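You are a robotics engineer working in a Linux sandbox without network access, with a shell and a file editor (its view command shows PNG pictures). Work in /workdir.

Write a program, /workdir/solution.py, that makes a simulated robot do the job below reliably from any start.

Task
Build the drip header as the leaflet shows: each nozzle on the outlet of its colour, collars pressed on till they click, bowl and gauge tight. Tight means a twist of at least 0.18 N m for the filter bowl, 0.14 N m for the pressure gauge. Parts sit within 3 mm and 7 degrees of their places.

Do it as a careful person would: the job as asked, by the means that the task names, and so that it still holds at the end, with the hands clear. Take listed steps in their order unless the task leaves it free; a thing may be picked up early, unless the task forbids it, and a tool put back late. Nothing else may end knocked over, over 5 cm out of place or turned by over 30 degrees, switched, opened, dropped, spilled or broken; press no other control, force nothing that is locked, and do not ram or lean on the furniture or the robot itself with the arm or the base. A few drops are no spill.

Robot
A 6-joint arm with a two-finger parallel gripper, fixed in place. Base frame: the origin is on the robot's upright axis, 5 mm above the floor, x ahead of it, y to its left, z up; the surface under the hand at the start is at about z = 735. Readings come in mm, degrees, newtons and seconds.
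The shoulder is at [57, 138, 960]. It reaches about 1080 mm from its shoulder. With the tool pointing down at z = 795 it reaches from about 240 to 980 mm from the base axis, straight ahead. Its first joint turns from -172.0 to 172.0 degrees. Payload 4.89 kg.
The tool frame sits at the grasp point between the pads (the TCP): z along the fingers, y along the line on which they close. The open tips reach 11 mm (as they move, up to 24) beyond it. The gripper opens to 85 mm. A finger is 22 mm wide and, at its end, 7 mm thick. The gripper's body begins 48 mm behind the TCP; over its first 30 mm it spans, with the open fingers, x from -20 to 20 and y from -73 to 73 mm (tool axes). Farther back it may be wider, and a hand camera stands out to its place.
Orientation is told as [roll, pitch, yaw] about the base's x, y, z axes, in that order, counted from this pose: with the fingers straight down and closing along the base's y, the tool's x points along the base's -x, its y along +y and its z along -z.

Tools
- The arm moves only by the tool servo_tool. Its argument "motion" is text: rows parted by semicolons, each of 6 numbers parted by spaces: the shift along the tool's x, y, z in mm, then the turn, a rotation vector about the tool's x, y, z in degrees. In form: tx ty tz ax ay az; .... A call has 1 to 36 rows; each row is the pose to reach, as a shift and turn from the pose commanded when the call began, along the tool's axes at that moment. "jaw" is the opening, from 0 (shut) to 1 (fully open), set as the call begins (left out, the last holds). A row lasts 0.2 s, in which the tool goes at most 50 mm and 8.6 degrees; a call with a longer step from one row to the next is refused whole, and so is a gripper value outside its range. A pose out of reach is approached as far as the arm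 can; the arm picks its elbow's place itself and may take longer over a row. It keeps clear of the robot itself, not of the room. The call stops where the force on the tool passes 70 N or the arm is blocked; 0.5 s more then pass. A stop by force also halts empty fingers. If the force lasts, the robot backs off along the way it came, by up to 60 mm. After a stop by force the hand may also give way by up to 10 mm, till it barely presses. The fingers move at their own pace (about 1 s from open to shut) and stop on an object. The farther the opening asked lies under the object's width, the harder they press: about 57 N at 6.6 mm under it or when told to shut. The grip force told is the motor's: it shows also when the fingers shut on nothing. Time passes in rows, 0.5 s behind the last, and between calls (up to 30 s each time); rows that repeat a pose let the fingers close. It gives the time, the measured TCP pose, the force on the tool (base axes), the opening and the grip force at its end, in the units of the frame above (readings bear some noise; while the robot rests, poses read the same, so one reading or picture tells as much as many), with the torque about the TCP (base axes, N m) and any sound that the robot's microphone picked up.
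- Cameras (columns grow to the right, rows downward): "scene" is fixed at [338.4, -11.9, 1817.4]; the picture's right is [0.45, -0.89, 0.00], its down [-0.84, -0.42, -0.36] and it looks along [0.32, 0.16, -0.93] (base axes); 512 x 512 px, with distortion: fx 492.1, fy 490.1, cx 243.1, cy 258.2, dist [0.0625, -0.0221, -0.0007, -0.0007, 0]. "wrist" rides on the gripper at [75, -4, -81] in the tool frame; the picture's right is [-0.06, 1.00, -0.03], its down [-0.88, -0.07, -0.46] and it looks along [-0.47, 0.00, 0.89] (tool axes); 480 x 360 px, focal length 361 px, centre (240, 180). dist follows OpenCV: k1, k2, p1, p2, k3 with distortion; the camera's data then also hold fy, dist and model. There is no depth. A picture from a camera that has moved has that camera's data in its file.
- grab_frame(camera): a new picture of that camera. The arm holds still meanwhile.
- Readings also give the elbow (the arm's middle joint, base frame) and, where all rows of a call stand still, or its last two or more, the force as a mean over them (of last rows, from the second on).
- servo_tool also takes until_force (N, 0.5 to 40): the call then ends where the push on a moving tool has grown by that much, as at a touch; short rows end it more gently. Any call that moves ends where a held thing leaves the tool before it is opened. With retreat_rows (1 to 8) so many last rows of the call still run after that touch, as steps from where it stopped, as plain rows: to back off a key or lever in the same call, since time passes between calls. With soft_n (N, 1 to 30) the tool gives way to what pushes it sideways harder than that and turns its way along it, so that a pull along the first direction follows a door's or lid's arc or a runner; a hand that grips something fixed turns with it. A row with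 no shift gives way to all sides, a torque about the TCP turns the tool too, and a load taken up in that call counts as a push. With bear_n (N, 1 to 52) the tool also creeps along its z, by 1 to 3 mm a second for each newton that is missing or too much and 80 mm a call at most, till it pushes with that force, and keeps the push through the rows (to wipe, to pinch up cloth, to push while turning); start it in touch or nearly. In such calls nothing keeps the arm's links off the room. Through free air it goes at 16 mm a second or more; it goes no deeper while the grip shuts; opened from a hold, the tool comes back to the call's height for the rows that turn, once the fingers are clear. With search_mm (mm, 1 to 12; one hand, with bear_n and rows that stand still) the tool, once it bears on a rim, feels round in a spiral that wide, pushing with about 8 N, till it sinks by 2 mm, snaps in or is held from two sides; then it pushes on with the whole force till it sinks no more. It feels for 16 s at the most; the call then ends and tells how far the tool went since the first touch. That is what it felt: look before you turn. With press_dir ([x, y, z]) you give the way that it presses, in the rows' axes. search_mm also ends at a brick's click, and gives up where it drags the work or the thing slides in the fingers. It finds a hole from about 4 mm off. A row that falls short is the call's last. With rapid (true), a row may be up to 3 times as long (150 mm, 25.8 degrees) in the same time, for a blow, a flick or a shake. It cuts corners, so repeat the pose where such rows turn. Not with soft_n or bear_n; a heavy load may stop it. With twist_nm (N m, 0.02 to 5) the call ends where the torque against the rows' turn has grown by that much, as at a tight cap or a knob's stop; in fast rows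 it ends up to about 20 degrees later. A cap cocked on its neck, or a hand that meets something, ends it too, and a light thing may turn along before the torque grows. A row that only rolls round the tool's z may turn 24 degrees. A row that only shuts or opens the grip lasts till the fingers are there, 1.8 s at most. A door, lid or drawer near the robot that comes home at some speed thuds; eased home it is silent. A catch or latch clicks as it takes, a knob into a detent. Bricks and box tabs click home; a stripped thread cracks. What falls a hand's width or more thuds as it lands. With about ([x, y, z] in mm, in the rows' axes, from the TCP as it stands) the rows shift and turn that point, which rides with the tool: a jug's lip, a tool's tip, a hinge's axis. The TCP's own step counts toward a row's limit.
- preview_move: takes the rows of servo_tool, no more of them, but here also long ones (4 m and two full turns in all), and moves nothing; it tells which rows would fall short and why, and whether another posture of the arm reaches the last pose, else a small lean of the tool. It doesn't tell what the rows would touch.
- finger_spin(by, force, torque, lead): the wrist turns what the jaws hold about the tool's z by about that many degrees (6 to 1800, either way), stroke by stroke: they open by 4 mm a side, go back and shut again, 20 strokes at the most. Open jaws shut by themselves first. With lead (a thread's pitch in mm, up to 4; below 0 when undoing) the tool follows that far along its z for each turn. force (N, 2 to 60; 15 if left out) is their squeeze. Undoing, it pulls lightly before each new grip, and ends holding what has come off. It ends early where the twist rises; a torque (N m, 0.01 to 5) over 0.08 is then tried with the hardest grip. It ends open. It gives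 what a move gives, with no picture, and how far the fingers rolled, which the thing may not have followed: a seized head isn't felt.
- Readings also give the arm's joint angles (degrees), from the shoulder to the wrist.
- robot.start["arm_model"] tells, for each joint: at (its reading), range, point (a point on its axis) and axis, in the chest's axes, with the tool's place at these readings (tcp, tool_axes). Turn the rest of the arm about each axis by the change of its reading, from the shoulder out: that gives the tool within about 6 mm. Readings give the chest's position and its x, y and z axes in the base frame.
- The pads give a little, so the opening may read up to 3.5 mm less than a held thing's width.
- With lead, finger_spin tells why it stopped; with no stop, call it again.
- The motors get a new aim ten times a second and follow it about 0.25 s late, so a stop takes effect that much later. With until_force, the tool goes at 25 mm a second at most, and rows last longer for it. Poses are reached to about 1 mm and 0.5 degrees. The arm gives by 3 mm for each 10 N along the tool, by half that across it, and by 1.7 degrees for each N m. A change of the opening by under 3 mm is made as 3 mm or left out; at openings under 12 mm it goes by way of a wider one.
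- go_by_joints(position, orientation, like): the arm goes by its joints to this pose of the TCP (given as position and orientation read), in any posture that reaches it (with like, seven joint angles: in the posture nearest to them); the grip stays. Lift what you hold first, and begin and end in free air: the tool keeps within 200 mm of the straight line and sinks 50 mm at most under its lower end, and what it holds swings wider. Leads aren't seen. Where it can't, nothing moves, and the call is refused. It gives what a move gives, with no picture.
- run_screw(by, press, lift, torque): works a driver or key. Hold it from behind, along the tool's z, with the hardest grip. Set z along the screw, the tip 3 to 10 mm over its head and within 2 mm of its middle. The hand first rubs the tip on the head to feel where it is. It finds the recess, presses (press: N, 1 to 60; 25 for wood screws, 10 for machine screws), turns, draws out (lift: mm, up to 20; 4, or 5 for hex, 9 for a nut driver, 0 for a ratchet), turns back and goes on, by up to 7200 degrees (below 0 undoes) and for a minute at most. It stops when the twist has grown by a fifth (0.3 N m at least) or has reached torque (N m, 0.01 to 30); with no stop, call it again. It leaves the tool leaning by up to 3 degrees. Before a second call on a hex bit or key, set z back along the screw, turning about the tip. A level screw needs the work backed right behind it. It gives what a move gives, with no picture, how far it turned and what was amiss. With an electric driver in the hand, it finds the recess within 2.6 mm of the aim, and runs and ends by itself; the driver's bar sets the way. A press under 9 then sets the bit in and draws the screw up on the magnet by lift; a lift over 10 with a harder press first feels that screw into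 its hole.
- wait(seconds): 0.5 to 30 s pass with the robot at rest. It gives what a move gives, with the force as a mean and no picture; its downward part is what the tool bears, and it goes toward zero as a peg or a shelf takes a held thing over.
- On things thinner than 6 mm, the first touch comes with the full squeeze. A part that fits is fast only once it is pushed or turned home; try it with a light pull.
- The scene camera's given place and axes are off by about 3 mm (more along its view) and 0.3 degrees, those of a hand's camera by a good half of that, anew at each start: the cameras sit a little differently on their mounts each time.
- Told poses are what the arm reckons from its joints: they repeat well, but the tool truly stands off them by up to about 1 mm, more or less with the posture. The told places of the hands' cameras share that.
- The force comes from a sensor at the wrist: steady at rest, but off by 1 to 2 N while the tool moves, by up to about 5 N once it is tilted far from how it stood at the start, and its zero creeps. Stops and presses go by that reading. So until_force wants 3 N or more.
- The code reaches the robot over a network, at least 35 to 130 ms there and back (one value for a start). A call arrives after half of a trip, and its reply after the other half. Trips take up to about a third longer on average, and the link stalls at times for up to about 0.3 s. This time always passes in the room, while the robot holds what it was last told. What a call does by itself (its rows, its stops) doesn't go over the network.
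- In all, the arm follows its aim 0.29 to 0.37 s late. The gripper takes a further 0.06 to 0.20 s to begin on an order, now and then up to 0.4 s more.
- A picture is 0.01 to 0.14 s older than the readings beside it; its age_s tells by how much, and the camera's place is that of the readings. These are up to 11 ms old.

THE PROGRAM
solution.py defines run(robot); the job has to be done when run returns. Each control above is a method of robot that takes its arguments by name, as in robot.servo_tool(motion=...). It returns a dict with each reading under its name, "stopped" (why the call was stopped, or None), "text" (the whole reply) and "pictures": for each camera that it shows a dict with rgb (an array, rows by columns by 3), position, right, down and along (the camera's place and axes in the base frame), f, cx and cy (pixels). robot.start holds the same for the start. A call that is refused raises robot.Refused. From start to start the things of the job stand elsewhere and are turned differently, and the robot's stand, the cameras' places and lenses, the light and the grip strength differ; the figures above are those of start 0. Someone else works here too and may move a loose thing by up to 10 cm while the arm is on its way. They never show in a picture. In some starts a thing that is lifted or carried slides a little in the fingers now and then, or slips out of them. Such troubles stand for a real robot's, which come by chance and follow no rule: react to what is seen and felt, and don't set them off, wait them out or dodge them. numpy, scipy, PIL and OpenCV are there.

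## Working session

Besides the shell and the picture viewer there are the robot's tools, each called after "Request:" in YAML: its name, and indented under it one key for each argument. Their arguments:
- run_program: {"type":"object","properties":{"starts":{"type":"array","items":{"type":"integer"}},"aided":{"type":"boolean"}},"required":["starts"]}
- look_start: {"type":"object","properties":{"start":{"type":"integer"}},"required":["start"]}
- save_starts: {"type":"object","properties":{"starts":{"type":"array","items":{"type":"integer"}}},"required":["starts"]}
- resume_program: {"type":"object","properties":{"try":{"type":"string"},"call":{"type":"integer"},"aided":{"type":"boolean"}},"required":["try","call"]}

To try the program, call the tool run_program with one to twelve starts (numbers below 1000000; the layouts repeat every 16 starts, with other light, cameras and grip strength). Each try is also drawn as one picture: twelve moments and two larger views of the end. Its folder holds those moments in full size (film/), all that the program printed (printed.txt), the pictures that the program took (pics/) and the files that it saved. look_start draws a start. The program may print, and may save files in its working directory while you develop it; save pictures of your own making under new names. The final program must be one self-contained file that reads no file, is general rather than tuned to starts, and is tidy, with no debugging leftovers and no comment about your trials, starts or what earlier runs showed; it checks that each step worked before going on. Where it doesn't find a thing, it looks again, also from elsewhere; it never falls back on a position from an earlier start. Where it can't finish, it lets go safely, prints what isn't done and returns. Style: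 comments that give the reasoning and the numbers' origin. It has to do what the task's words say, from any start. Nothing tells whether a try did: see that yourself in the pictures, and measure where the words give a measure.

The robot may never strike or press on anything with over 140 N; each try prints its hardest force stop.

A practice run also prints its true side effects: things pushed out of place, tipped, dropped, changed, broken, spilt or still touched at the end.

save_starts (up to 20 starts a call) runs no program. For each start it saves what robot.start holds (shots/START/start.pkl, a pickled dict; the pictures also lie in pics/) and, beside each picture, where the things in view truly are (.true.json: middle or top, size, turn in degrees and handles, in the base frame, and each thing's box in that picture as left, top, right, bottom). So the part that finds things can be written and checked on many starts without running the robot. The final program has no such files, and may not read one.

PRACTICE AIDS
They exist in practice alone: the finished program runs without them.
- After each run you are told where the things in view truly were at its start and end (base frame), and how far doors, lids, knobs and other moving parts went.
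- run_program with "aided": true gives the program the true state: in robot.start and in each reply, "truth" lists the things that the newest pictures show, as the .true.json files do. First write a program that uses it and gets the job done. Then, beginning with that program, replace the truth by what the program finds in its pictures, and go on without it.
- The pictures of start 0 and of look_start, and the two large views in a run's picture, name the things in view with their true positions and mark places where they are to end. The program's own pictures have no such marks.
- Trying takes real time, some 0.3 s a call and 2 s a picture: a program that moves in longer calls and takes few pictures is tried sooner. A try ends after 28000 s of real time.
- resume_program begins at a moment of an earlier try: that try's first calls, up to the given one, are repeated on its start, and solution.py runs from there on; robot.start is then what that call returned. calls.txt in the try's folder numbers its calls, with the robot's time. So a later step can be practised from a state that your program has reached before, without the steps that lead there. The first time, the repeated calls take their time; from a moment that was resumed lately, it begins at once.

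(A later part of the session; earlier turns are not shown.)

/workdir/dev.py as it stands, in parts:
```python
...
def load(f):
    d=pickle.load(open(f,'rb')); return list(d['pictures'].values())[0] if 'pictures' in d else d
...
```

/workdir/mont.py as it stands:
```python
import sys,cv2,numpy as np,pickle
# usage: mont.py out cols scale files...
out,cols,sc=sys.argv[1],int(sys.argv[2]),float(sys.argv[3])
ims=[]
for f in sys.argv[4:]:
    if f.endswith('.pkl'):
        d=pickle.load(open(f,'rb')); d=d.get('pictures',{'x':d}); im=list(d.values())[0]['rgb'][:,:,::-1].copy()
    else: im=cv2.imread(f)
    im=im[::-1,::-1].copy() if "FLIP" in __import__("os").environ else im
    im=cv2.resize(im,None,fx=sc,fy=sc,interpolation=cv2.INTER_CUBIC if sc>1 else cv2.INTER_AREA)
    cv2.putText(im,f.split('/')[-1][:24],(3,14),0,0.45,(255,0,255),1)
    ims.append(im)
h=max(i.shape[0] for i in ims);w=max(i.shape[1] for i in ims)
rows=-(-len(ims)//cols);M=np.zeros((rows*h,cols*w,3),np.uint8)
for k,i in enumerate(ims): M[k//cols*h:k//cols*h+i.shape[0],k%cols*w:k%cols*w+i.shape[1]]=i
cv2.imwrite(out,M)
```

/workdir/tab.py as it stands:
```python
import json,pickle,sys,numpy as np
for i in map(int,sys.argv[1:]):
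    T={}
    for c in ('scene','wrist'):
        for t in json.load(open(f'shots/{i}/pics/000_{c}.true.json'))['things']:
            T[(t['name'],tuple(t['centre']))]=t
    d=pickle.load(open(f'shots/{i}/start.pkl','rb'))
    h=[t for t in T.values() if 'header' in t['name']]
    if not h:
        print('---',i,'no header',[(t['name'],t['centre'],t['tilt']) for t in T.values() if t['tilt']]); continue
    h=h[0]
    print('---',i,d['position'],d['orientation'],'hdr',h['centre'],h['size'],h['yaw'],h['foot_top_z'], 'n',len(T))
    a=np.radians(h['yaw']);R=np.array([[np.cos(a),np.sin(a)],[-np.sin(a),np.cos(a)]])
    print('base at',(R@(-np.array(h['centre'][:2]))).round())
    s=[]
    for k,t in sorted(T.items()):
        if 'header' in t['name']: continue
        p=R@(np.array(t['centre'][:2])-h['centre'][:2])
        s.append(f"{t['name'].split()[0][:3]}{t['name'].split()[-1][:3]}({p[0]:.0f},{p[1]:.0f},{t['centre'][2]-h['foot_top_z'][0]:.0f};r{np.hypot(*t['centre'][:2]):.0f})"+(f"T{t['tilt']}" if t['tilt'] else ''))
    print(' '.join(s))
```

```bash
cd /workdir; mkdir -p src
cat > src/a_head.py <<'E'
import itertools
import math

import cv2
import numpy as np
from scipy.spatial.transform import Rotation

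EX, EY, EZ = np.eye(3)


class Trouble(Exception):
    """A step did not work out; the message says what was seen or felt."""


# --------------------------------------------------------------------------
# Geometry
# --------------------------------------------------------------------------

def unit(v):
    return np.asarray(v, float) / (np.linalg.norm(v) + 1e-12)


def turn(axis, degrees):
    """Rotation matrix about an axis."""
    return cv2.Rodrigues(unit(axis) * math.radians(degrees))[0]


def turn_vector(degrees):
    """Rotation matrix of a rotation vector."""
    return cv2.Rodrigues(np.radians(np.asarray(degrees, float)))[0]


def cross(a, b):
    """np.cross for two plain vectors, without its overhead."""
    return np.array([a[1] * b[2] - a[2] * b[1], a[2] * b[0] - a[0] * b[2], a[0] * b[1] - a[1] * b[0]])


def angle(a, b):
    return math.degrees(math.acos(np.clip(unit(a) @ unit(b), -1, 1)))


def heading(degrees):
    """Level unit vector."""
    return np.array([math.cos(math.radians(degrees)), math.sin(math.radians(degrees)), 0.0])


def bearing(v):
    return math.degrees(math.atan2(v[1], v[0]))


def frame_about(z, x_hint=EX):
    """Right-handed frame with the given z and an x as near to the hint as can be."""
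    z = unit(z)
    if abs(z @ unit(x_hint)) > 0.999:
        x_hint = EY if abs(z[1]) < 0.9 else EX
    y = unit(cross(z, x_hint))
    return np.column_stack([cross(y, z), y, z])


def swing(a, b):
    """The least rotation that takes direction a to direction b."""
    axis = cross(a, b)
    return turn(axis if np.linalg.norm(axis) > 1e-9 else frame_about(a)[:, 0], angle(a, b))


class Pose:
    """A place p and a rotation R; `a * b` chains two poses, `a(points)` maps points."""

    def __init__(self, p=(0, 0, 0), R=np.eye(3)):
        self.p, self.R = np.array(p, float), np.array(R, float)

    def __call__(self, points):
        return np.asarray(points, float) @ self.R.T + self.p

    def __mul__(self, other):
        return Pose(self(other.p), self.R @ other.R)

    def inverse(self):
        return Pose(-self.R.T @ self.p, self.R.T)

    def local(self, points):
        return (np.asarray(points, float) - self.p) @ self.R

    def shifted(self, by):
        return Pose(self.p + by, self.R)

    def rotation_to(self, other):
        """Rotation vector in degrees, in this pose's axes."""
        return Rotation.from_matrix(self.R.T @ other.R).as_rotvec(degrees=True)

    def toward(self, other, share):
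        return Pose(self.p + share * (other.p - self.p), self.R @ turn_vector(share * self.rotation_to(other)))

    @property
    def axis(self):
        return self.R[:, 2]


FINGERS_DOWN = np.diag([-1.0, 1.0, -1.0])


def told_pose(reply):
    turned = Rotation.from_euler("xyz", reply["orientation"], degrees=True).as_matrix()
    return Pose(reply["position"], turned @ FINGERS_DOWN)


class Kinematics:
    """Closed-form inverse kinematics in the elbow-up posture that the arm starts in.

    Shoulder, elbow and first wrist joint are parallel, so the arm is a two-link
    chain in a vertical plane. The lengths are measured on robot.start["arm_model"].
    """

    TOOL_AT_ZERO = np.array([[-1.0, 0, 0], [0, 0, 1], [0, 1, 0]])  # tool axes with all joints at 0

    def __init__(self, start):
        model, joints = start["arm_model"], [0, 1, 3, 4, 5, 6]
        point, axis = np.array(model["point"])[joints], np.array(model["axis"])[joints]
        self.limits = np.array(model["range"])[joints]
        self.foot = point[0] + start["chest position"]
        tool_z = np.array(model["tool_axes"][2])
        self.upper = np.linalg.norm(cross(point[2] - point[1], axis[1]))
        self.fore = np.linalg.norm(cross(point[3] - point[2], axis[1]))
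        self.side = (point[4] - point[0]) @ axis[1]
        self.wrist = abs((point[5] - point[4]) @ axis[4])
        self.hand = (np.array(model["tcp"]) - point[4]) @ tool_z

    def solve(self, pose, margin=4.0):
        """Six joint angles and the arm's joint centres, or None out of reach."""
        centre = pose.p - self.hand * pose.axis
        x, y, z = centre - self.foot
        if math.hypot(x, y) < self.side + 60:
            return None
        q1 = math.atan2(y, x) - math.asin(self.side / math.hypot(x, y))
        ahead, left = np.array([math.cos(q1), math.sin(q1), 0]), np.array([-math.sin(q1), math.cos(q1), 0])
        M = np.array([ahead, left, EZ]) @ pose.R @ self.TOOL_AT_ZERO.T
        q5 = math.acos(max(-1.0, min(1.0, M[1, 1])))
        pitch, q6 = math.atan2(-M[0, 1], -M[2, 1]), math.atan2(-M[1, 0], M[1, 2])
        u = x * ahead[0] + y * ahead[1] - self.wrist * math.cos(pitch)
        v = z + self.wrist * math.sin(pitch)
        cos_elbow = (u * u + v * v - self.upper ** 2 - self.fore ** 2) / (2 * self.upper * self.fore)
        if abs(cos_elbow) > 1:
            return None
        q3 = math.acos(cos_elbow)
        q2 = math.atan2(u, v) - math.atan2(self.fore * math.sin(q3), self.upper + self.fore * cos_elbow)
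        q = np.degrees([q1, q2, q3, q2 + q3 - pitch, q5, q6])
        # A nearly straight elbow or wrist is singular: small tool steps need large joint steps there.
        if (q < self.limits[:, 0] + margin).any() or (q > self.limits[:, 1] - margin).any() \
                or q[2] < 4 * margin or not 5 * margin < q[4] < 180 - 5 * margin:
            return None
        elbow = self.foot + self.upper * (math.sin(q2) * ahead + math.cos(q2) * EZ)
        first = self.foot + u * ahead + v * EZ
        return q, np.array([elbow, first, first + self.side * left, centre])

    def forward(self, q):
        q1, q2, q3, q4, q5, q6 = q
        plane, pitch = turn(EZ, q1), turn(EY, q2 + q3 - q4)
        centre = turn(EY, q2)[:, 2] * self.upper + turn(EY, q2 + q3)[:, 2] * self.fore \
            + self.side * EY + self.wrist * pitch[:, 0]
        R = plane @ pitch @ turn(EX, -q5) @ turn(EY, q6) @ self.TOOL_AT_ZERO
        return Pose(self.foot + plane @ centre + self.hand * R[:, 2], R)
E
cat > t_collect.py <<'E'
import pickle
class Arm:
    def __init__(s,robot):
        s.r=robot; s.take(robot.start); s.n=0; s.k=Kinematics(robot.start)
        pc=robot.start['pictures']['wrist']
        s.mount=s.pose.inverse()*Pose(pc['position'],np.column_stack([pc['right'],pc['down'],pc['along']]))
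        s.rec=[]; s.truth={}
    def take(s,d):
        s.d=d; s.pose=told_pose(d); return d
    def move(s,T,**k):
        rv=s.pose.rotation_to(T); dp=s.pose.local(T.p)
        n=int(max(1,np.ceil(np.linalg.norm(dp)/45),np.ceil(np.linalg.norm(rv)/8)))
        rows=[np.r_[dp,rv]*(i+1)/n for i in range(n)]; rows+=[rows[-1]]
        return s.take(s.r.servo_tool(motion='; '.join(' '.join('%.2f'%v for v in r) for r in rows),**k))
    def pic(s,name,cam='wrist'):
        d=s.r.grab_frame(camera=cam); d['name']=name; s.rec.append(dict(d)); s.take(d)
        for t in d.get('truth',[]): s.truth[t['name'],tuple(t['centre'])]=t
    def look(s,t,dist,az,el):
        for k in range(12):
            a=az+(bearing(t-s.k.foot)-az)*min(1,k/8); e=el+3*k
            al=heading(a)*math.sin(math.radians(e))-EZ*math.cos(math.radians(e))
            right=heading(a+90)
            C=Pose(t-al*dist,np.column_stack([right,cross(al,right),al]))
            T=C*s.mount.inverse()
            if s.k.solve(T) is not None: return T
        print('no pose',t)
def run(robot):
    a=Arm(robot)
    d=dict(robot.start); d['name']='start'; a.rec.append(d)
    q=a.k.solve(a.pose)[0]; print(q.round(1),robot.start['joint angles'],a.k.forward(q).p-a.pose.p)
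    a.move(a.look(np.array([560,230,740.]),500,35,10)); a.pic('over')
    a.pic('scene','scene')
    h=[t for t in a.truth.values() if 'pipe' in t['name']]
    if h: h=h[0]; H=Pose([*h['centre'][:2],h['foot_top_z'][0]],turn(EZ,h['yaw']))
    else:
        h=[t for t in a.truth.values() if 'board' in t['name']][0]; H=Pose([*h['centre'][:2],h['foot_top_z'][1]],turn(EZ,h['yaw'])); H=H.shifted(-50*H.R[:,1])
    yaw=h['yaw']
    for i,(x,az,el) in enumerate([(75,90,25),(75,0,25),(20,180,25),(-100,180,25),(-100,90,5),(-60,90,50),(-110,0,25)]):
        a.move(a.look(H([x,0,40]),280,yaw+az,el)); a.pic('cal%d'%i)
    i=0
    for y,xs in ((-70,[-420,-280,-140,0,140,280,420]),(110,[440,300,150,0,-150,-300,-440])):
        for x in xs:
            a.move(a.look(H([x,y,0]),350,yaw+90,12 if y<0 else 22)); a.pic('sur%d'%i); i+=1
    pickle.dump((a.rec,list(a.truth.values())),open('rec.pkl','wb'))
E
cat src/a_head.py t_collect.py > solution.py
```

```text
(no output)
```

Request:
run_program:
  starts: [0,1,2,3]
  aided: true

```text
start 0: the program crashed; ended at 2 s after 2 calls; force stops 0; side effects: none; picture: runs/006_start0/film.png
truly, at the start (base frame, mm): filter cartridge middle [945.0, -11.0, 775.0], turned -12.0 degrees; mesh strainer middle [457.0, 486.0, 759.0], turned 162.0 degrees; red drip nozzle middle [760.0, -196.0, 745.0], turned 122.0 degrees; mesh strainer middle [588.0, 356.0, 759.0], turned 27.0 degrees; yellow drip nozzle middle [699.0, -94.0, 760.0], turned -57.0 degrees; mesh strainer middle [505.0, 314.0, 759.0], turned 107.0 degrees; blue drip nozzle middle [540.0, 421.0, 769.0], turned -2.0 degrees; mesh strainer middle [605.0, 527.0, 743.0], turned -53.0 degrees; green drip nozzle middle [754.0, -168.0, 760.0], turned -126.0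 degrees; filter bowl middle [495.0, 374.0, 769.0], turned 1.0 degrees; pressure gauge middle [515.0, 575.0, 750.0], turned -135.0 degrees; locking collar middle [824.0, 84.0, 757.0], turned 140.0 degrees; locking collar middle [933.0, -210.0, 757.0], turned 34.0 degrees; locking collar middle [1014.0, -128.0, 757.0], turned 43.0 degrees; locking collar middle [899.0, -13.0, 757.0], turned 174.0 degrees; drip header pipe middle [674.0, 135.0, 788.0], turned -55.0 degrees
truly, at the end (base frame, mm): filter cartridge middle [945.0, -11.0, 775.0], turned -12.0 degrees; mesh strainer middle [457.0, 486.0, 759.0], turned 162.0 degrees; red drip nozzle middle [760.0, -196.0, 745.0], turned 122.0 degrees; mesh strainer middle [588.0, 356.0, 759.0], turned 27.0 degrees; yellow drip nozzle middle [699.0, -94.0, 760.0], turned -57.0 degrees; mesh strainer middle [505.0, 314.0, 759.0], turned 107.0 degrees; blue drip nozzle middle [540.0, 421.0, 769.0], turned -2.0 degrees; mesh strainer middle [605.0, 527.0, 743.0], turned -53.0 degrees; green drip nozzle middle [754.0, -168.0, 760.0], turned -126.0 degrees; filter bowl middle [495.0, 374.0, 769.0], turned 1.0 degrees; pressure gauge middle [515.0, 575.0, 750.0], turned -135.0 degrees; locking collar middle [824.0, 84.0, 757.0], turned 140.0 degrees; locking collar middle [933.0, -210.0, 757.0], turned 34.0 degrees; locking collar middle [1014.0, -128.0, 757.0], turned 43.0 degrees; locking collar middle [899.0, -13.0, 757.0], turned 174.0 degrees; drip header pipe middle [674.0, 135.0, 788.0], turned -55.0 degrees
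[  1.2  10.6  90.4 100.8  90.    1.3] [1.2, 10.6, 0.0, 90.4, 100.8, 90.0, 1.3] [4.88853402e-11 3.69254849e-10 6.92352842e-10]
Traceback (most recent call last):
  File "solution.py", line 192, in run
    a.move(a.look(np.array([560,230,740.]),500,35,10)); a.pic('over')
                                                        ~~~~~^^^^^^^^
  File "solution.py", line 177, in pic
    d=s.r.grab_frame(camera=cam); d['name']=name; s.rec.append(dict(d)); s.take(d)
                                                                         ~~~~~~^^^
  File "solution.py", line 170, in take
    s.d=d; s.pose=told_pose(d); return d
                  ~~~~~~~~~^^^
  File "solution.py", line 103, in told_pose
    turned = Rotation.from_euler("xyz", reply["orientation"], degrees=True).as_matrix()
                                        ~~~~~^^^^^^^^^^^^^^^
KeyError: 'orientation'

start 1: the program crashed; ended at 3 s after 2 calls; force stops 0; side effects: none; picture: runs/006_start1/film.png
truly, at the start (base frame, mm): filter cartridge middle [384.0, 586.0, 779.0], turned -93.0 degrees; mesh strainer middle [280.0, 453.0, 772.0], turned -175.0 degrees; red drip nozzle middle [502.0, -181.0, 773.0], turned -53.0 degrees; mesh strainer middle [487.0, 417.0, 772.0], turned -46.0 degrees; yellow drip nozzle middle [578.0, -129.0, 759.0], turned -55.0 degrees; mesh strainer middle [382.0, 440.0, 772.0], turned -132.0 degrees; blue drip nozzle middle [793.0, -222.0, 773.0], turned -119.0 degrees; mesh strainer middle [269.0, 528.0, 764.0], turned 46.0 degrees; green drip nozzle middle [721.0, -66.0, 781.0], turned -4.0 degrees; filter bowl middle [390.0, 524.0, 797.0], turned -99.0 degrees; pressure gauge middle [463.0, 456.0, 772.0], turned -34.0 degrees; locking collar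 middle [752.0, 157.0, 761.0], turned 128.0 degrees; locking collar middle [813.0, -108.0, 770.0], turned -115.0 degrees; locking collar middle [656.0, 86.0, 770.0], turned -63.0 degrees; locking collar middle [904.0, -143.0, 761.0], turned 79.0 degrees; canning lid middle [243.0, 798.0, 962.0], turned 24.0 degrees
truly, at the end (base frame, mm): filter cartridge middle [384.0, 586.0, 779.0], turned -93.0 degrees; mesh strainer middle [280.0, 453.0, 772.0], turned -175.0 degrees; red drip nozzle middle [502.0, -181.0, 773.0], turned -53.0 degrees; mesh strainer middle [487.0, 417.0, 772.0], turned -46.0 degrees; yellow drip nozzle middle [578.0, -129.0, 759.0], turned -55.0 degrees; mesh strainer middle [382.0, 440.0, 772.0], turned -132.0 degrees; blue drip nozzle middle [793.0, -222.0, 773.0], turned -119.0 degrees; mesh strainer middle [269.0, 528.0, 764.0], turned 46.0 degrees; green drip nozzle middle [721.0, -66.0, 781.0], turned -4.0 degrees; filter bowl middle [390.0, 524.0, 797.0], turned -99.0 degrees; pressure gauge middle [463.0, 456.0, 772.0], turned -34.0 degrees; locking collar middle [752.0, 157.0, 761.0], turned 128.0 degrees; locking collar middle [813.0, -108.0, 770.0], turned -115.0 degrees; locking collar middle [656.0, 86.0, 770.0], turned -63.0 degrees; locking collar middle [904.0, -143.0, 761.0], turned 79.0 degrees; drip header pipe middle [523.0, 154.0, 799.0], turned -56.0 degrees
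[ 47.1 -10.3 103.7  93.4  89.9  47. ] [47.1, -10.3, 0.0, 103.7, 93.4, 90.0, 46.9] [1.23350219e-10 1.89515958e-10 6.51652954e-10]
Traceback (most recent call last):
  File "solution.py", line 192, in run
    a.move(a.look(np.array([560,230,740.]),500,35,10)); a.pic('over')
                                                        ~~~~~^^^^^^^^
  File "solution.py", line 177, in pic
    d=s.r.grab_frame(camera=cam); d['name']=name; s.rec.append(dict(d)); s.take(d)
                                                                         ~~~~~~^^^
  File "solution.py", line 170, in take
    s.d=d; s.pose=told_pose(d); return d
                  ~~~~~~~~~^^^
  File "solution.py", line 103, in told_pose
    turned = Rotation.from_euler("xyz", reply["orientation"], degrees=True).as_matrix()
                                        ~~~~~^^^^^^^^^^^^^^^
KeyError: 'orientation'

start 2: the program crashed; ended at 3 s after 2 calls; force stops 0; side effects: none; picture: runs/006_start2/film.png
truly, at the start (base frame, mm): filter cartridge middle [758.0, -78.0, 785.0], turned -159.0 degrees; mesh strainer middle [451.0, 391.0, 769.0], turned 161.0 degrees; red drip nozzle middle [500.0, 435.0, 778.0], turned 170.0 degrees; mesh strainer middle [644.0, 267.0, 769.0], turned -144.0 degrees; yellow drip nozzle middle [652.0, -15.0, 770.0], turned 100.0 degrees; mesh strainer middle [438.0, 607.0, 760.0], turned -51.0 degrees; blue drip nozzle middle [1010.0, -161.0, 755.0], turned 45.0 degrees; mesh strainer middle [546.0, 493.0, 769.0], turned 45.0 degrees; green drip nozzle middle [666.0, -122.0, 770.0], turned 44.0 degrees; filter bowl middle [479.0, 568.0, 779.0], turned 71.0 degrees; pressure gauge middle [330.0, 546.0, 763.0], turned -178.0 degrees; locking collar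 middle [791.0, 159.0, 766.0], turned -32.0 degrees; locking collar middle [912.0, -176.0, 763.0], turned -103.0 degrees; locking collar middle [909.0, -58.0, 766.0], turned 164.0 degrees; locking collar middle [831.0, 42.0, 766.0], turned 172.0 degrees
truly, at the end (base frame, mm): filter cartridge middle [758.0, -78.0, 785.0], turned -159.0 degrees; mesh strainer middle [451.0, 391.0, 769.0], turned 161.0 degrees; red drip nozzle middle [500.0, 435.0, 778.0], turned 170.0 degrees; mesh strainer middle [644.0, 267.0, 769.0], turned -144.0 degrees; yellow drip nozzle middle [652.0, -15.0, 770.0], turned 100.0 degrees; mesh strainer middle [438.0, 607.0, 760.0], turned -51.0 degrees; blue drip nozzle middle [1010.0, -161.0, 755.0], turned 45.0 degrees; mesh strainer middle [546.0, 493.0, 769.0], turned 45.0 degrees; green drip nozzle middle [666.0, -122.0, 770.0], turned 44.0 degrees; filter bowl middle [479.0, 568.0, 779.0], turned 71.0 degrees; pressure gauge middle [330.0, 546.0, 763.0], turned -178.0 degrees; locking collar middle [791.0, 159.0, 766.0], turned -32.0 degrees; locking collar middle [912.0, -176.0, 763.0], turned -103.0 degrees; locking collar middle [909.0, -58.0, 766.0], turned 164.0 degrees; locking collar middle [831.0, 42.0, 766.0], turned 172.0 degrees; drip header pipe middle [624.0, 182.0, 798.0], turned -56.0 degrees
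[-46.2  -1.6  97.6  96.1  90.1 -46.2] [-46.2, -1.6, 0.0, 97.6, 96.1, 90.0, -46.2] [5.33532329e-10 5.50386403e-10 6.53017196e-10]
Traceback (most recent call last):
  File "solution.py", line 192, in run
    a.move(a.look(np.array([560,230,740.]),500,35,10)); a.pic('over')
                                                        ~~~~~^^^^^^^^
  File "solution.py", line 177, in pic
    d=s.r.grab_frame(camera=cam); d['name']=name; s.rec.append(dict(d)); s.take(d)
                                                                         ~~~~~~^^^
  File "solution.py", line 170, in take
    s.d=d; s.pose=told_pose(d); return d
                  ~~~~~~~~~^^^
  File "solution.py", line 103, in told_pose
    turned = Rotation.from_euler("xyz", reply["orientation"], degrees=True).as_matrix()
                                        ~~~~~^^^^^^^^^^^^^^^
KeyError: 'orientation'

start 3: the program crashed; ended at 2 s after 2 calls; force stops 0; side effects: none; picture: runs/006_start3/film.png
truly, at the start (base frame, mm): filter cartridge middle [252.0, 550.0, 787.0], turned -12.0 degrees; mesh strainer middle [137.0, 640.0, 773.0], turned -57.0 degrees; red drip nozzle middle [592.0, 232.0, 773.0], turned 120.0 degrees; mesh strainer middle [166.0, 666.0, 773.0], turned -1.0 degrees; yellow drip nozzle middle [765.0, 222.0, 782.0], turned 60.0 degrees; mesh strainer middle [333.0, 706.0, 773.0], turned -90.0 degrees; blue drip nozzle middle [973.0, 377.0, 759.0], turned 129.0 degrees; mesh strainer middle [334.0, 583.0, 773.0], turned 38.0 degrees; green drip nozzle middle [675.0, 206.0, 759.0], turned -33.0 degrees; filter bowl middle [255.0, 632.0, 782.0], turned 135.0 degrees; pressure gauge middle [363.0, 679.0, 772.0], turned -101.0 degrees; locking collar middle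 [691.0, 429.0, 771.0], turned 41.0 degrees; locking collar middle [908.0, 219.0, 766.0], turned -10.0 degrees; locking collar middle [800.0, 400.0, 771.0], turned 131.0 degrees; locking collar middle [876.0, 364.0, 771.0], turned -73.0 degrees; drip header pipe middle [499.0, 431.0, 799.0], turned -32.0 degrees
truly, at the end (base frame, mm): filter cartridge middle [252.0, 550.0, 787.0], turned -12.0 degrees; mesh strainer middle [137.0, 640.0, 773.0], turned -57.0 degrees; red drip nozzle middle [592.0, 232.0, 773.0], turned 120.0 degrees; mesh strainer middle [166.0, 666.0, 773.0], turned -1.0 degrees; yellow drip nozzle middle [765.0, 222.0, 782.0], turned 60.0 degrees; mesh strainer middle [333.0, 706.0, 773.0], turned -90.0 degrees; blue drip nozzle middle [973.0, 377.0, 759.0], turned 129.0 degrees; mesh strainer middle [334.0, 583.0, 773.0], turned 38.0 degrees; green drip nozzle middle [675.0, 206.0, 759.0], turned -33.0 degrees; filter bowl middle [255.0, 632.0, 782.0], turned 135.0 degrees; pressure gauge middle [363.0, 679.0, 772.0], turned -101.0 degrees; locking collar middle [691.0, 429.0, 771.0], turned 41.0 degrees; locking collar middle [908.0, 219.0, 766.0], turned -10.0 degrees; locking collar middle [800.0, 400.0, 771.0], turned 131.0 degrees; locking collar middle [876.0, 364.0, 771.0], turned -73.0 degrees; drip header pipe middle [499.0, 431.0, 799.0], turned -32.0 degrees
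[  8.7  -7.3 108.9 101.6  90.    8.7] [8.7, -7.3, 0.0, 108.9, 101.6, 90.0, 8.6] [1.63424829e-10 3.43732154e-10 6.87577995e-10]
Traceback (most recent call last):
  File "solution.py", line 192, in run
    a.move(a.look(np.array([560,230,740.]),500,35,10)); a.pic('over')
                                                        ~~~~~^^^^^^^^
  File "solution.py", line 177, in pic
    d=s.r.grab_frame(camera=cam); d['name']=name; s.rec.append(dict(d)); s.take(d)
                                                                         ~~~~~~^^^
  File "solution.py", line 170, in take
    s.d=d; s.pose=told_pose(d); return d
                  ~~~~~~~~~^^^
  File "solution.py", line 103, in told_pose
    turned = Rotation.from_euler("xyz", reply["orientation"], degrees=True).as_matrix()
                                        ~~~~~^^^^^^^^^^^^^^^
KeyError: 'orientation'
```

```bash
cd /workdir; sed -i "s/s.rec.append(dict(d)); s.take(d)/d['move']=dict(s.d); s.rec.append(dict(d))/; s/q=a.k.solve(a.pose)\[0\]; print.*//" t_collect.py; cat src/a_head.py t_collect.py > solution.py
```

```text
(no output)
```

Request:
run_program:
  starts: [3]
  aided: true

```text
start 3: the program ran to its end; ended at 47 s after 45 calls; force stops 0; side effects: none; picture: runs/007_start3/film.png
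truly, at the start (base frame, mm): filter cartridge middle [252.0, 550.0, 787.0], turned -12.0 degrees; mesh strainer middle [137.0, 640.0, 773.0], turned -57.0 degrees; red drip nozzle middle [592.0, 232.0, 773.0], turned 120.0 degrees; mesh strainer middle [166.0, 666.0, 773.0], turned -1.0 degrees; yellow drip nozzle middle [765.0, 222.0, 782.0], turned 60.0 degrees; mesh strainer middle [333.0, 706.0, 773.0], turned -90.0 degrees; blue drip nozzle middle [973.0, 377.0, 759.0], turned 129.0 degrees; mesh strainer middle [334.0, 583.0, 773.0], turned 38.0 degrees; green drip nozzle middle [675.0, 206.0, 759.0], turned -33.0 degrees; filter bowl middle [255.0, 632.0, 782.0], turned 135.0 degrees; pressure gauge middle [363.0, 679.0, 772.0], turned -101.0 degrees; locking collar middle [691.0, 429.0, 771.0], turned 41.0 degrees; locking collar middle [908.0, 219.0, 766.0], turned -10.0 degrees; locking collar middle [800.0, 400.0, 771.0], turned 131.0 degrees; locking collar middle [876.0, 364.0, 771.0], turned -73.0 degrees; drip header pipe middle [499.0, 431.0, 799.0], turned -32.0 degrees
truly, at the end (base frame, mm): filter cartridge middle [252.0, 550.0, 787.0], turned -12.0 degrees; mesh strainer middle [137.0, 640.0, 773.0], turned -57.0 degrees; mesh strainer middle [166.0, 666.0, 773.0], turned -1.0 degrees; yellow drip nozzle middle [765.0, 222.0, 782.0], turned 60.0 degrees; mesh strainer middle [333.0, 706.0, 773.0], turned -90.0 degrees; blue drip nozzle middle [973.0, 377.0, 759.0], turned 129.0 degrees; mesh strainer middle [334.0, 583.0, 773.0], turned 38.0 degrees; filter bowl middle [255.0, 632.0, 782.0], turned 135.0 degrees; pressure gauge middle [363.0, 679.0, 772.0], turned -101.0 degrees; locking collar middle [908.0, 219.0, 766.0], turned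 -10.0 degrees; locking collar middle [800.0, 400.0, 771.0], turned 131.0 degrees; locking collar middle [876.0, 364.0, 771.0], turned -73.0 degrees; new apple sauce jar middle [29.0, 985.0, 911.0], turned 48.0 degrees
```

```bash
cd /workdir; cat > showrec.py <<'E'
import sys,pickle,cv2,numpy as np
rec,tr=pickle.load(open(sys.argv[1]+'/rec.pkl','rb'))
ims=[cv2.resize(r['pictures']['wrist']['rgb'][::-1,::-1,::-1],None,fx=.66,fy=.66,interpolation=cv2.INTER_AREA) for r in rec if 'wrist' in r['pictures']]
while len(ims)%6: ims.append(ims[0]*0)
cv2.imwrite('v/a.png',np.vstack([np.hstack(ims[i:i+6]) for i in range(0,len(ims),6)]))
E
python3 showrec.py $(ls -d runs/*_start3 | tail -1)
```

```text
(no output)
```

View /workdir/v/a.png

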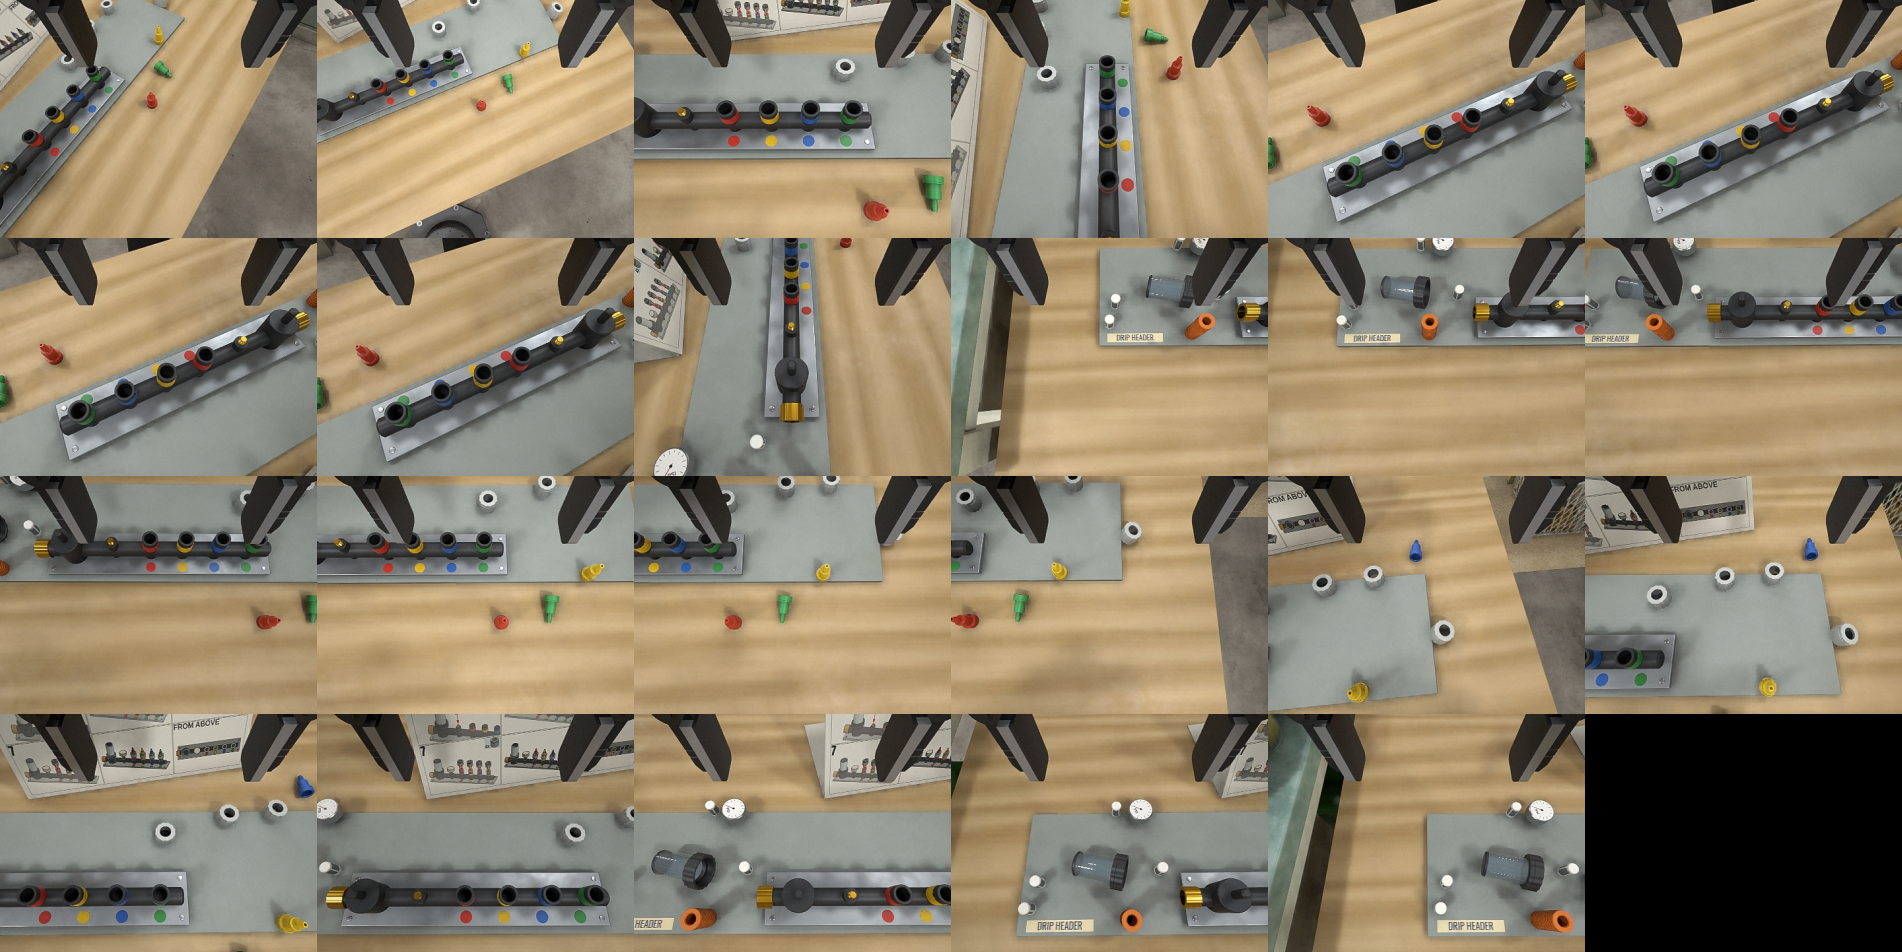

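```bash
cd /workdir; python3 - <<'E'
s=open('t_collect.py').read()
a=s.index("    def move(s,T"); b=s.index("    def pic(")
s=s[:a]+'''    def move(s,T,**k):
        if T is None: return
        j=s.d['joint angles']; q0=np.array(j[:2]+j[3:]); q1=s.k.solve(T)[0]; p0=s.pose.p
        fine=[Pose(p0+t*(T.p-p0),s.k.forward(q0+t*(q1-q0)).R) for t in np.linspace(0,1,21)]
        n=int(max(1,np.ceil(np.linalg.norm(T.p-p0)/45),np.ceil(max(np.linalg.norm(u.rotation_to(v)) for u,v in zip(fine,fine[1:]))*20/8)))
        path=[Pose(p0+t*(T.p-p0),s.k.forward(q0+t*(q1-q0)).R) for t in np.arange(1,n+1)/n]+[T]
        while path:
            c,path=path[:20],path[20:]
            s.take(s.r.servo_tool(motion='; '.join(' '.join('%.2f'%v for v in np.r_[s.pose.local(P.p),s.pose.rotation_to(P)]) for P in c),**k))
'''+s[b:]
s=s.replace("    pickle.dump(","""    seen=[]
    for t in sorted(a.truth.values(),key=lambda t:H.local(t['centre'])[0]):
        c=np.array(t['centre'])
        if not any(w in t['name'] for w in ('nozzle','collar','strainer','filter','gauge')) or any(np.linalg.norm(c-u)<15 for u in seen): continue
        seen.append(c)
        for az in (-40,40):
            a.move(a.look(c,240,bearing(c)+az,28)); a.pic('close '+t['name'])
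    pickle.dump(""").replace("[(75,90,25),(75,0,25),(20,180,25),(-100,180,25),(-100,90,5),(-60,90,50),(-110,0,25)]","[(75,90,28),(75,0,28),(20,180,28),(-100,180,28),(-100,90,5),(-60,90,50),(-110,0,28)]")
open('t_collect.py','w').write(s)
E
cat src/a_head.py t_collect.py > solution.py
```

```text
(no output)
```

Request:
run_program:
  starts: [2]
  aided: true

```text
start 2: the program ran to its end; ended at 142 s after 106 calls; force stops 0; side effects: none; picture: runs/008_start2/film.png
truly, at the start (base frame, mm): filter cartridge middle [758.0, -78.0, 785.0], turned -159.0 degrees; mesh strainer middle [451.0, 391.0, 769.0], turned 161.0 degrees; red drip nozzle middle [500.0, 435.0, 778.0], turned 170.0 degrees; mesh strainer middle [644.0, 267.0, 769.0], turned -144.0 degrees; yellow drip nozzle middle [652.0, -15.0, 770.0], turned 100.0 degrees; mesh strainer middle [438.0, 607.0, 760.0], turned -51.0 degrees; blue drip nozzle middle [1010.0, -161.0, 755.0], turned 45.0 degrees; mesh strainer middle [546.0, 493.0, 769.0], turned 45.0 degrees; green drip nozzle middle [666.0, -122.0, 770.0], turned 44.0 degrees; filter bowl middle [479.0, 568.0, 779.0], turned 71.0 degrees; pressure gauge middle [330.0, 546.0, 763.0], turned -178.0 degrees; locking collar middle [791.0, 159.0, 766.0], turned -32.0 degrees; locking collar middle [912.0, -176.0, 763.0], turned -103.0 degrees; locking collar middle [909.0, -58.0, 766.0], turned 164.0 degrees; locking collar middle [831.0, 42.0, 766.0], turned 172.0 degrees
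truly, at the end (base frame, mm): filter cartridge middle [758.0, -78.0, 785.0], turned -159.0 degrees; mesh strainer middle [451.0, 391.0, 769.0], turned 161.0 degrees; red drip nozzle middle [500.0, 435.0, 778.0], turned 170.0 degrees; mesh strainer middle [644.0, 267.0, 769.0], turned -144.0 degrees; yellow drip nozzle middle [652.0, -15.0, 770.0], turned 100.0 degrees; mesh strainer middle [438.0, 607.0, 760.0], turned -51.0 degrees; blue drip nozzle middle [1010.0, -161.0, 755.0], turned 45.0 degrees; mesh strainer middle [546.0, 493.0, 769.0], turned 45.0 degrees; green drip nozzle middle [666.0, -122.0, 770.0], turned 44.0 degrees; filter bowl middle [479.0, 568.0, 779.0], turned 71.0 degrees; pressure gauge middle [330.0, 546.0, 763.0], turned -178.0 degrees; locking collar middle [791.0, 159.0, 766.0], turned -32.0 degrees; locking collar middle [912.0, -176.0, 763.0], turned -103.0 degrees; locking collar middle [909.0, -58.0, 766.0], turned 164.0 degrees; locking collar middle [831.0, 42.0, 766.0], turned 172.0 degrees
```

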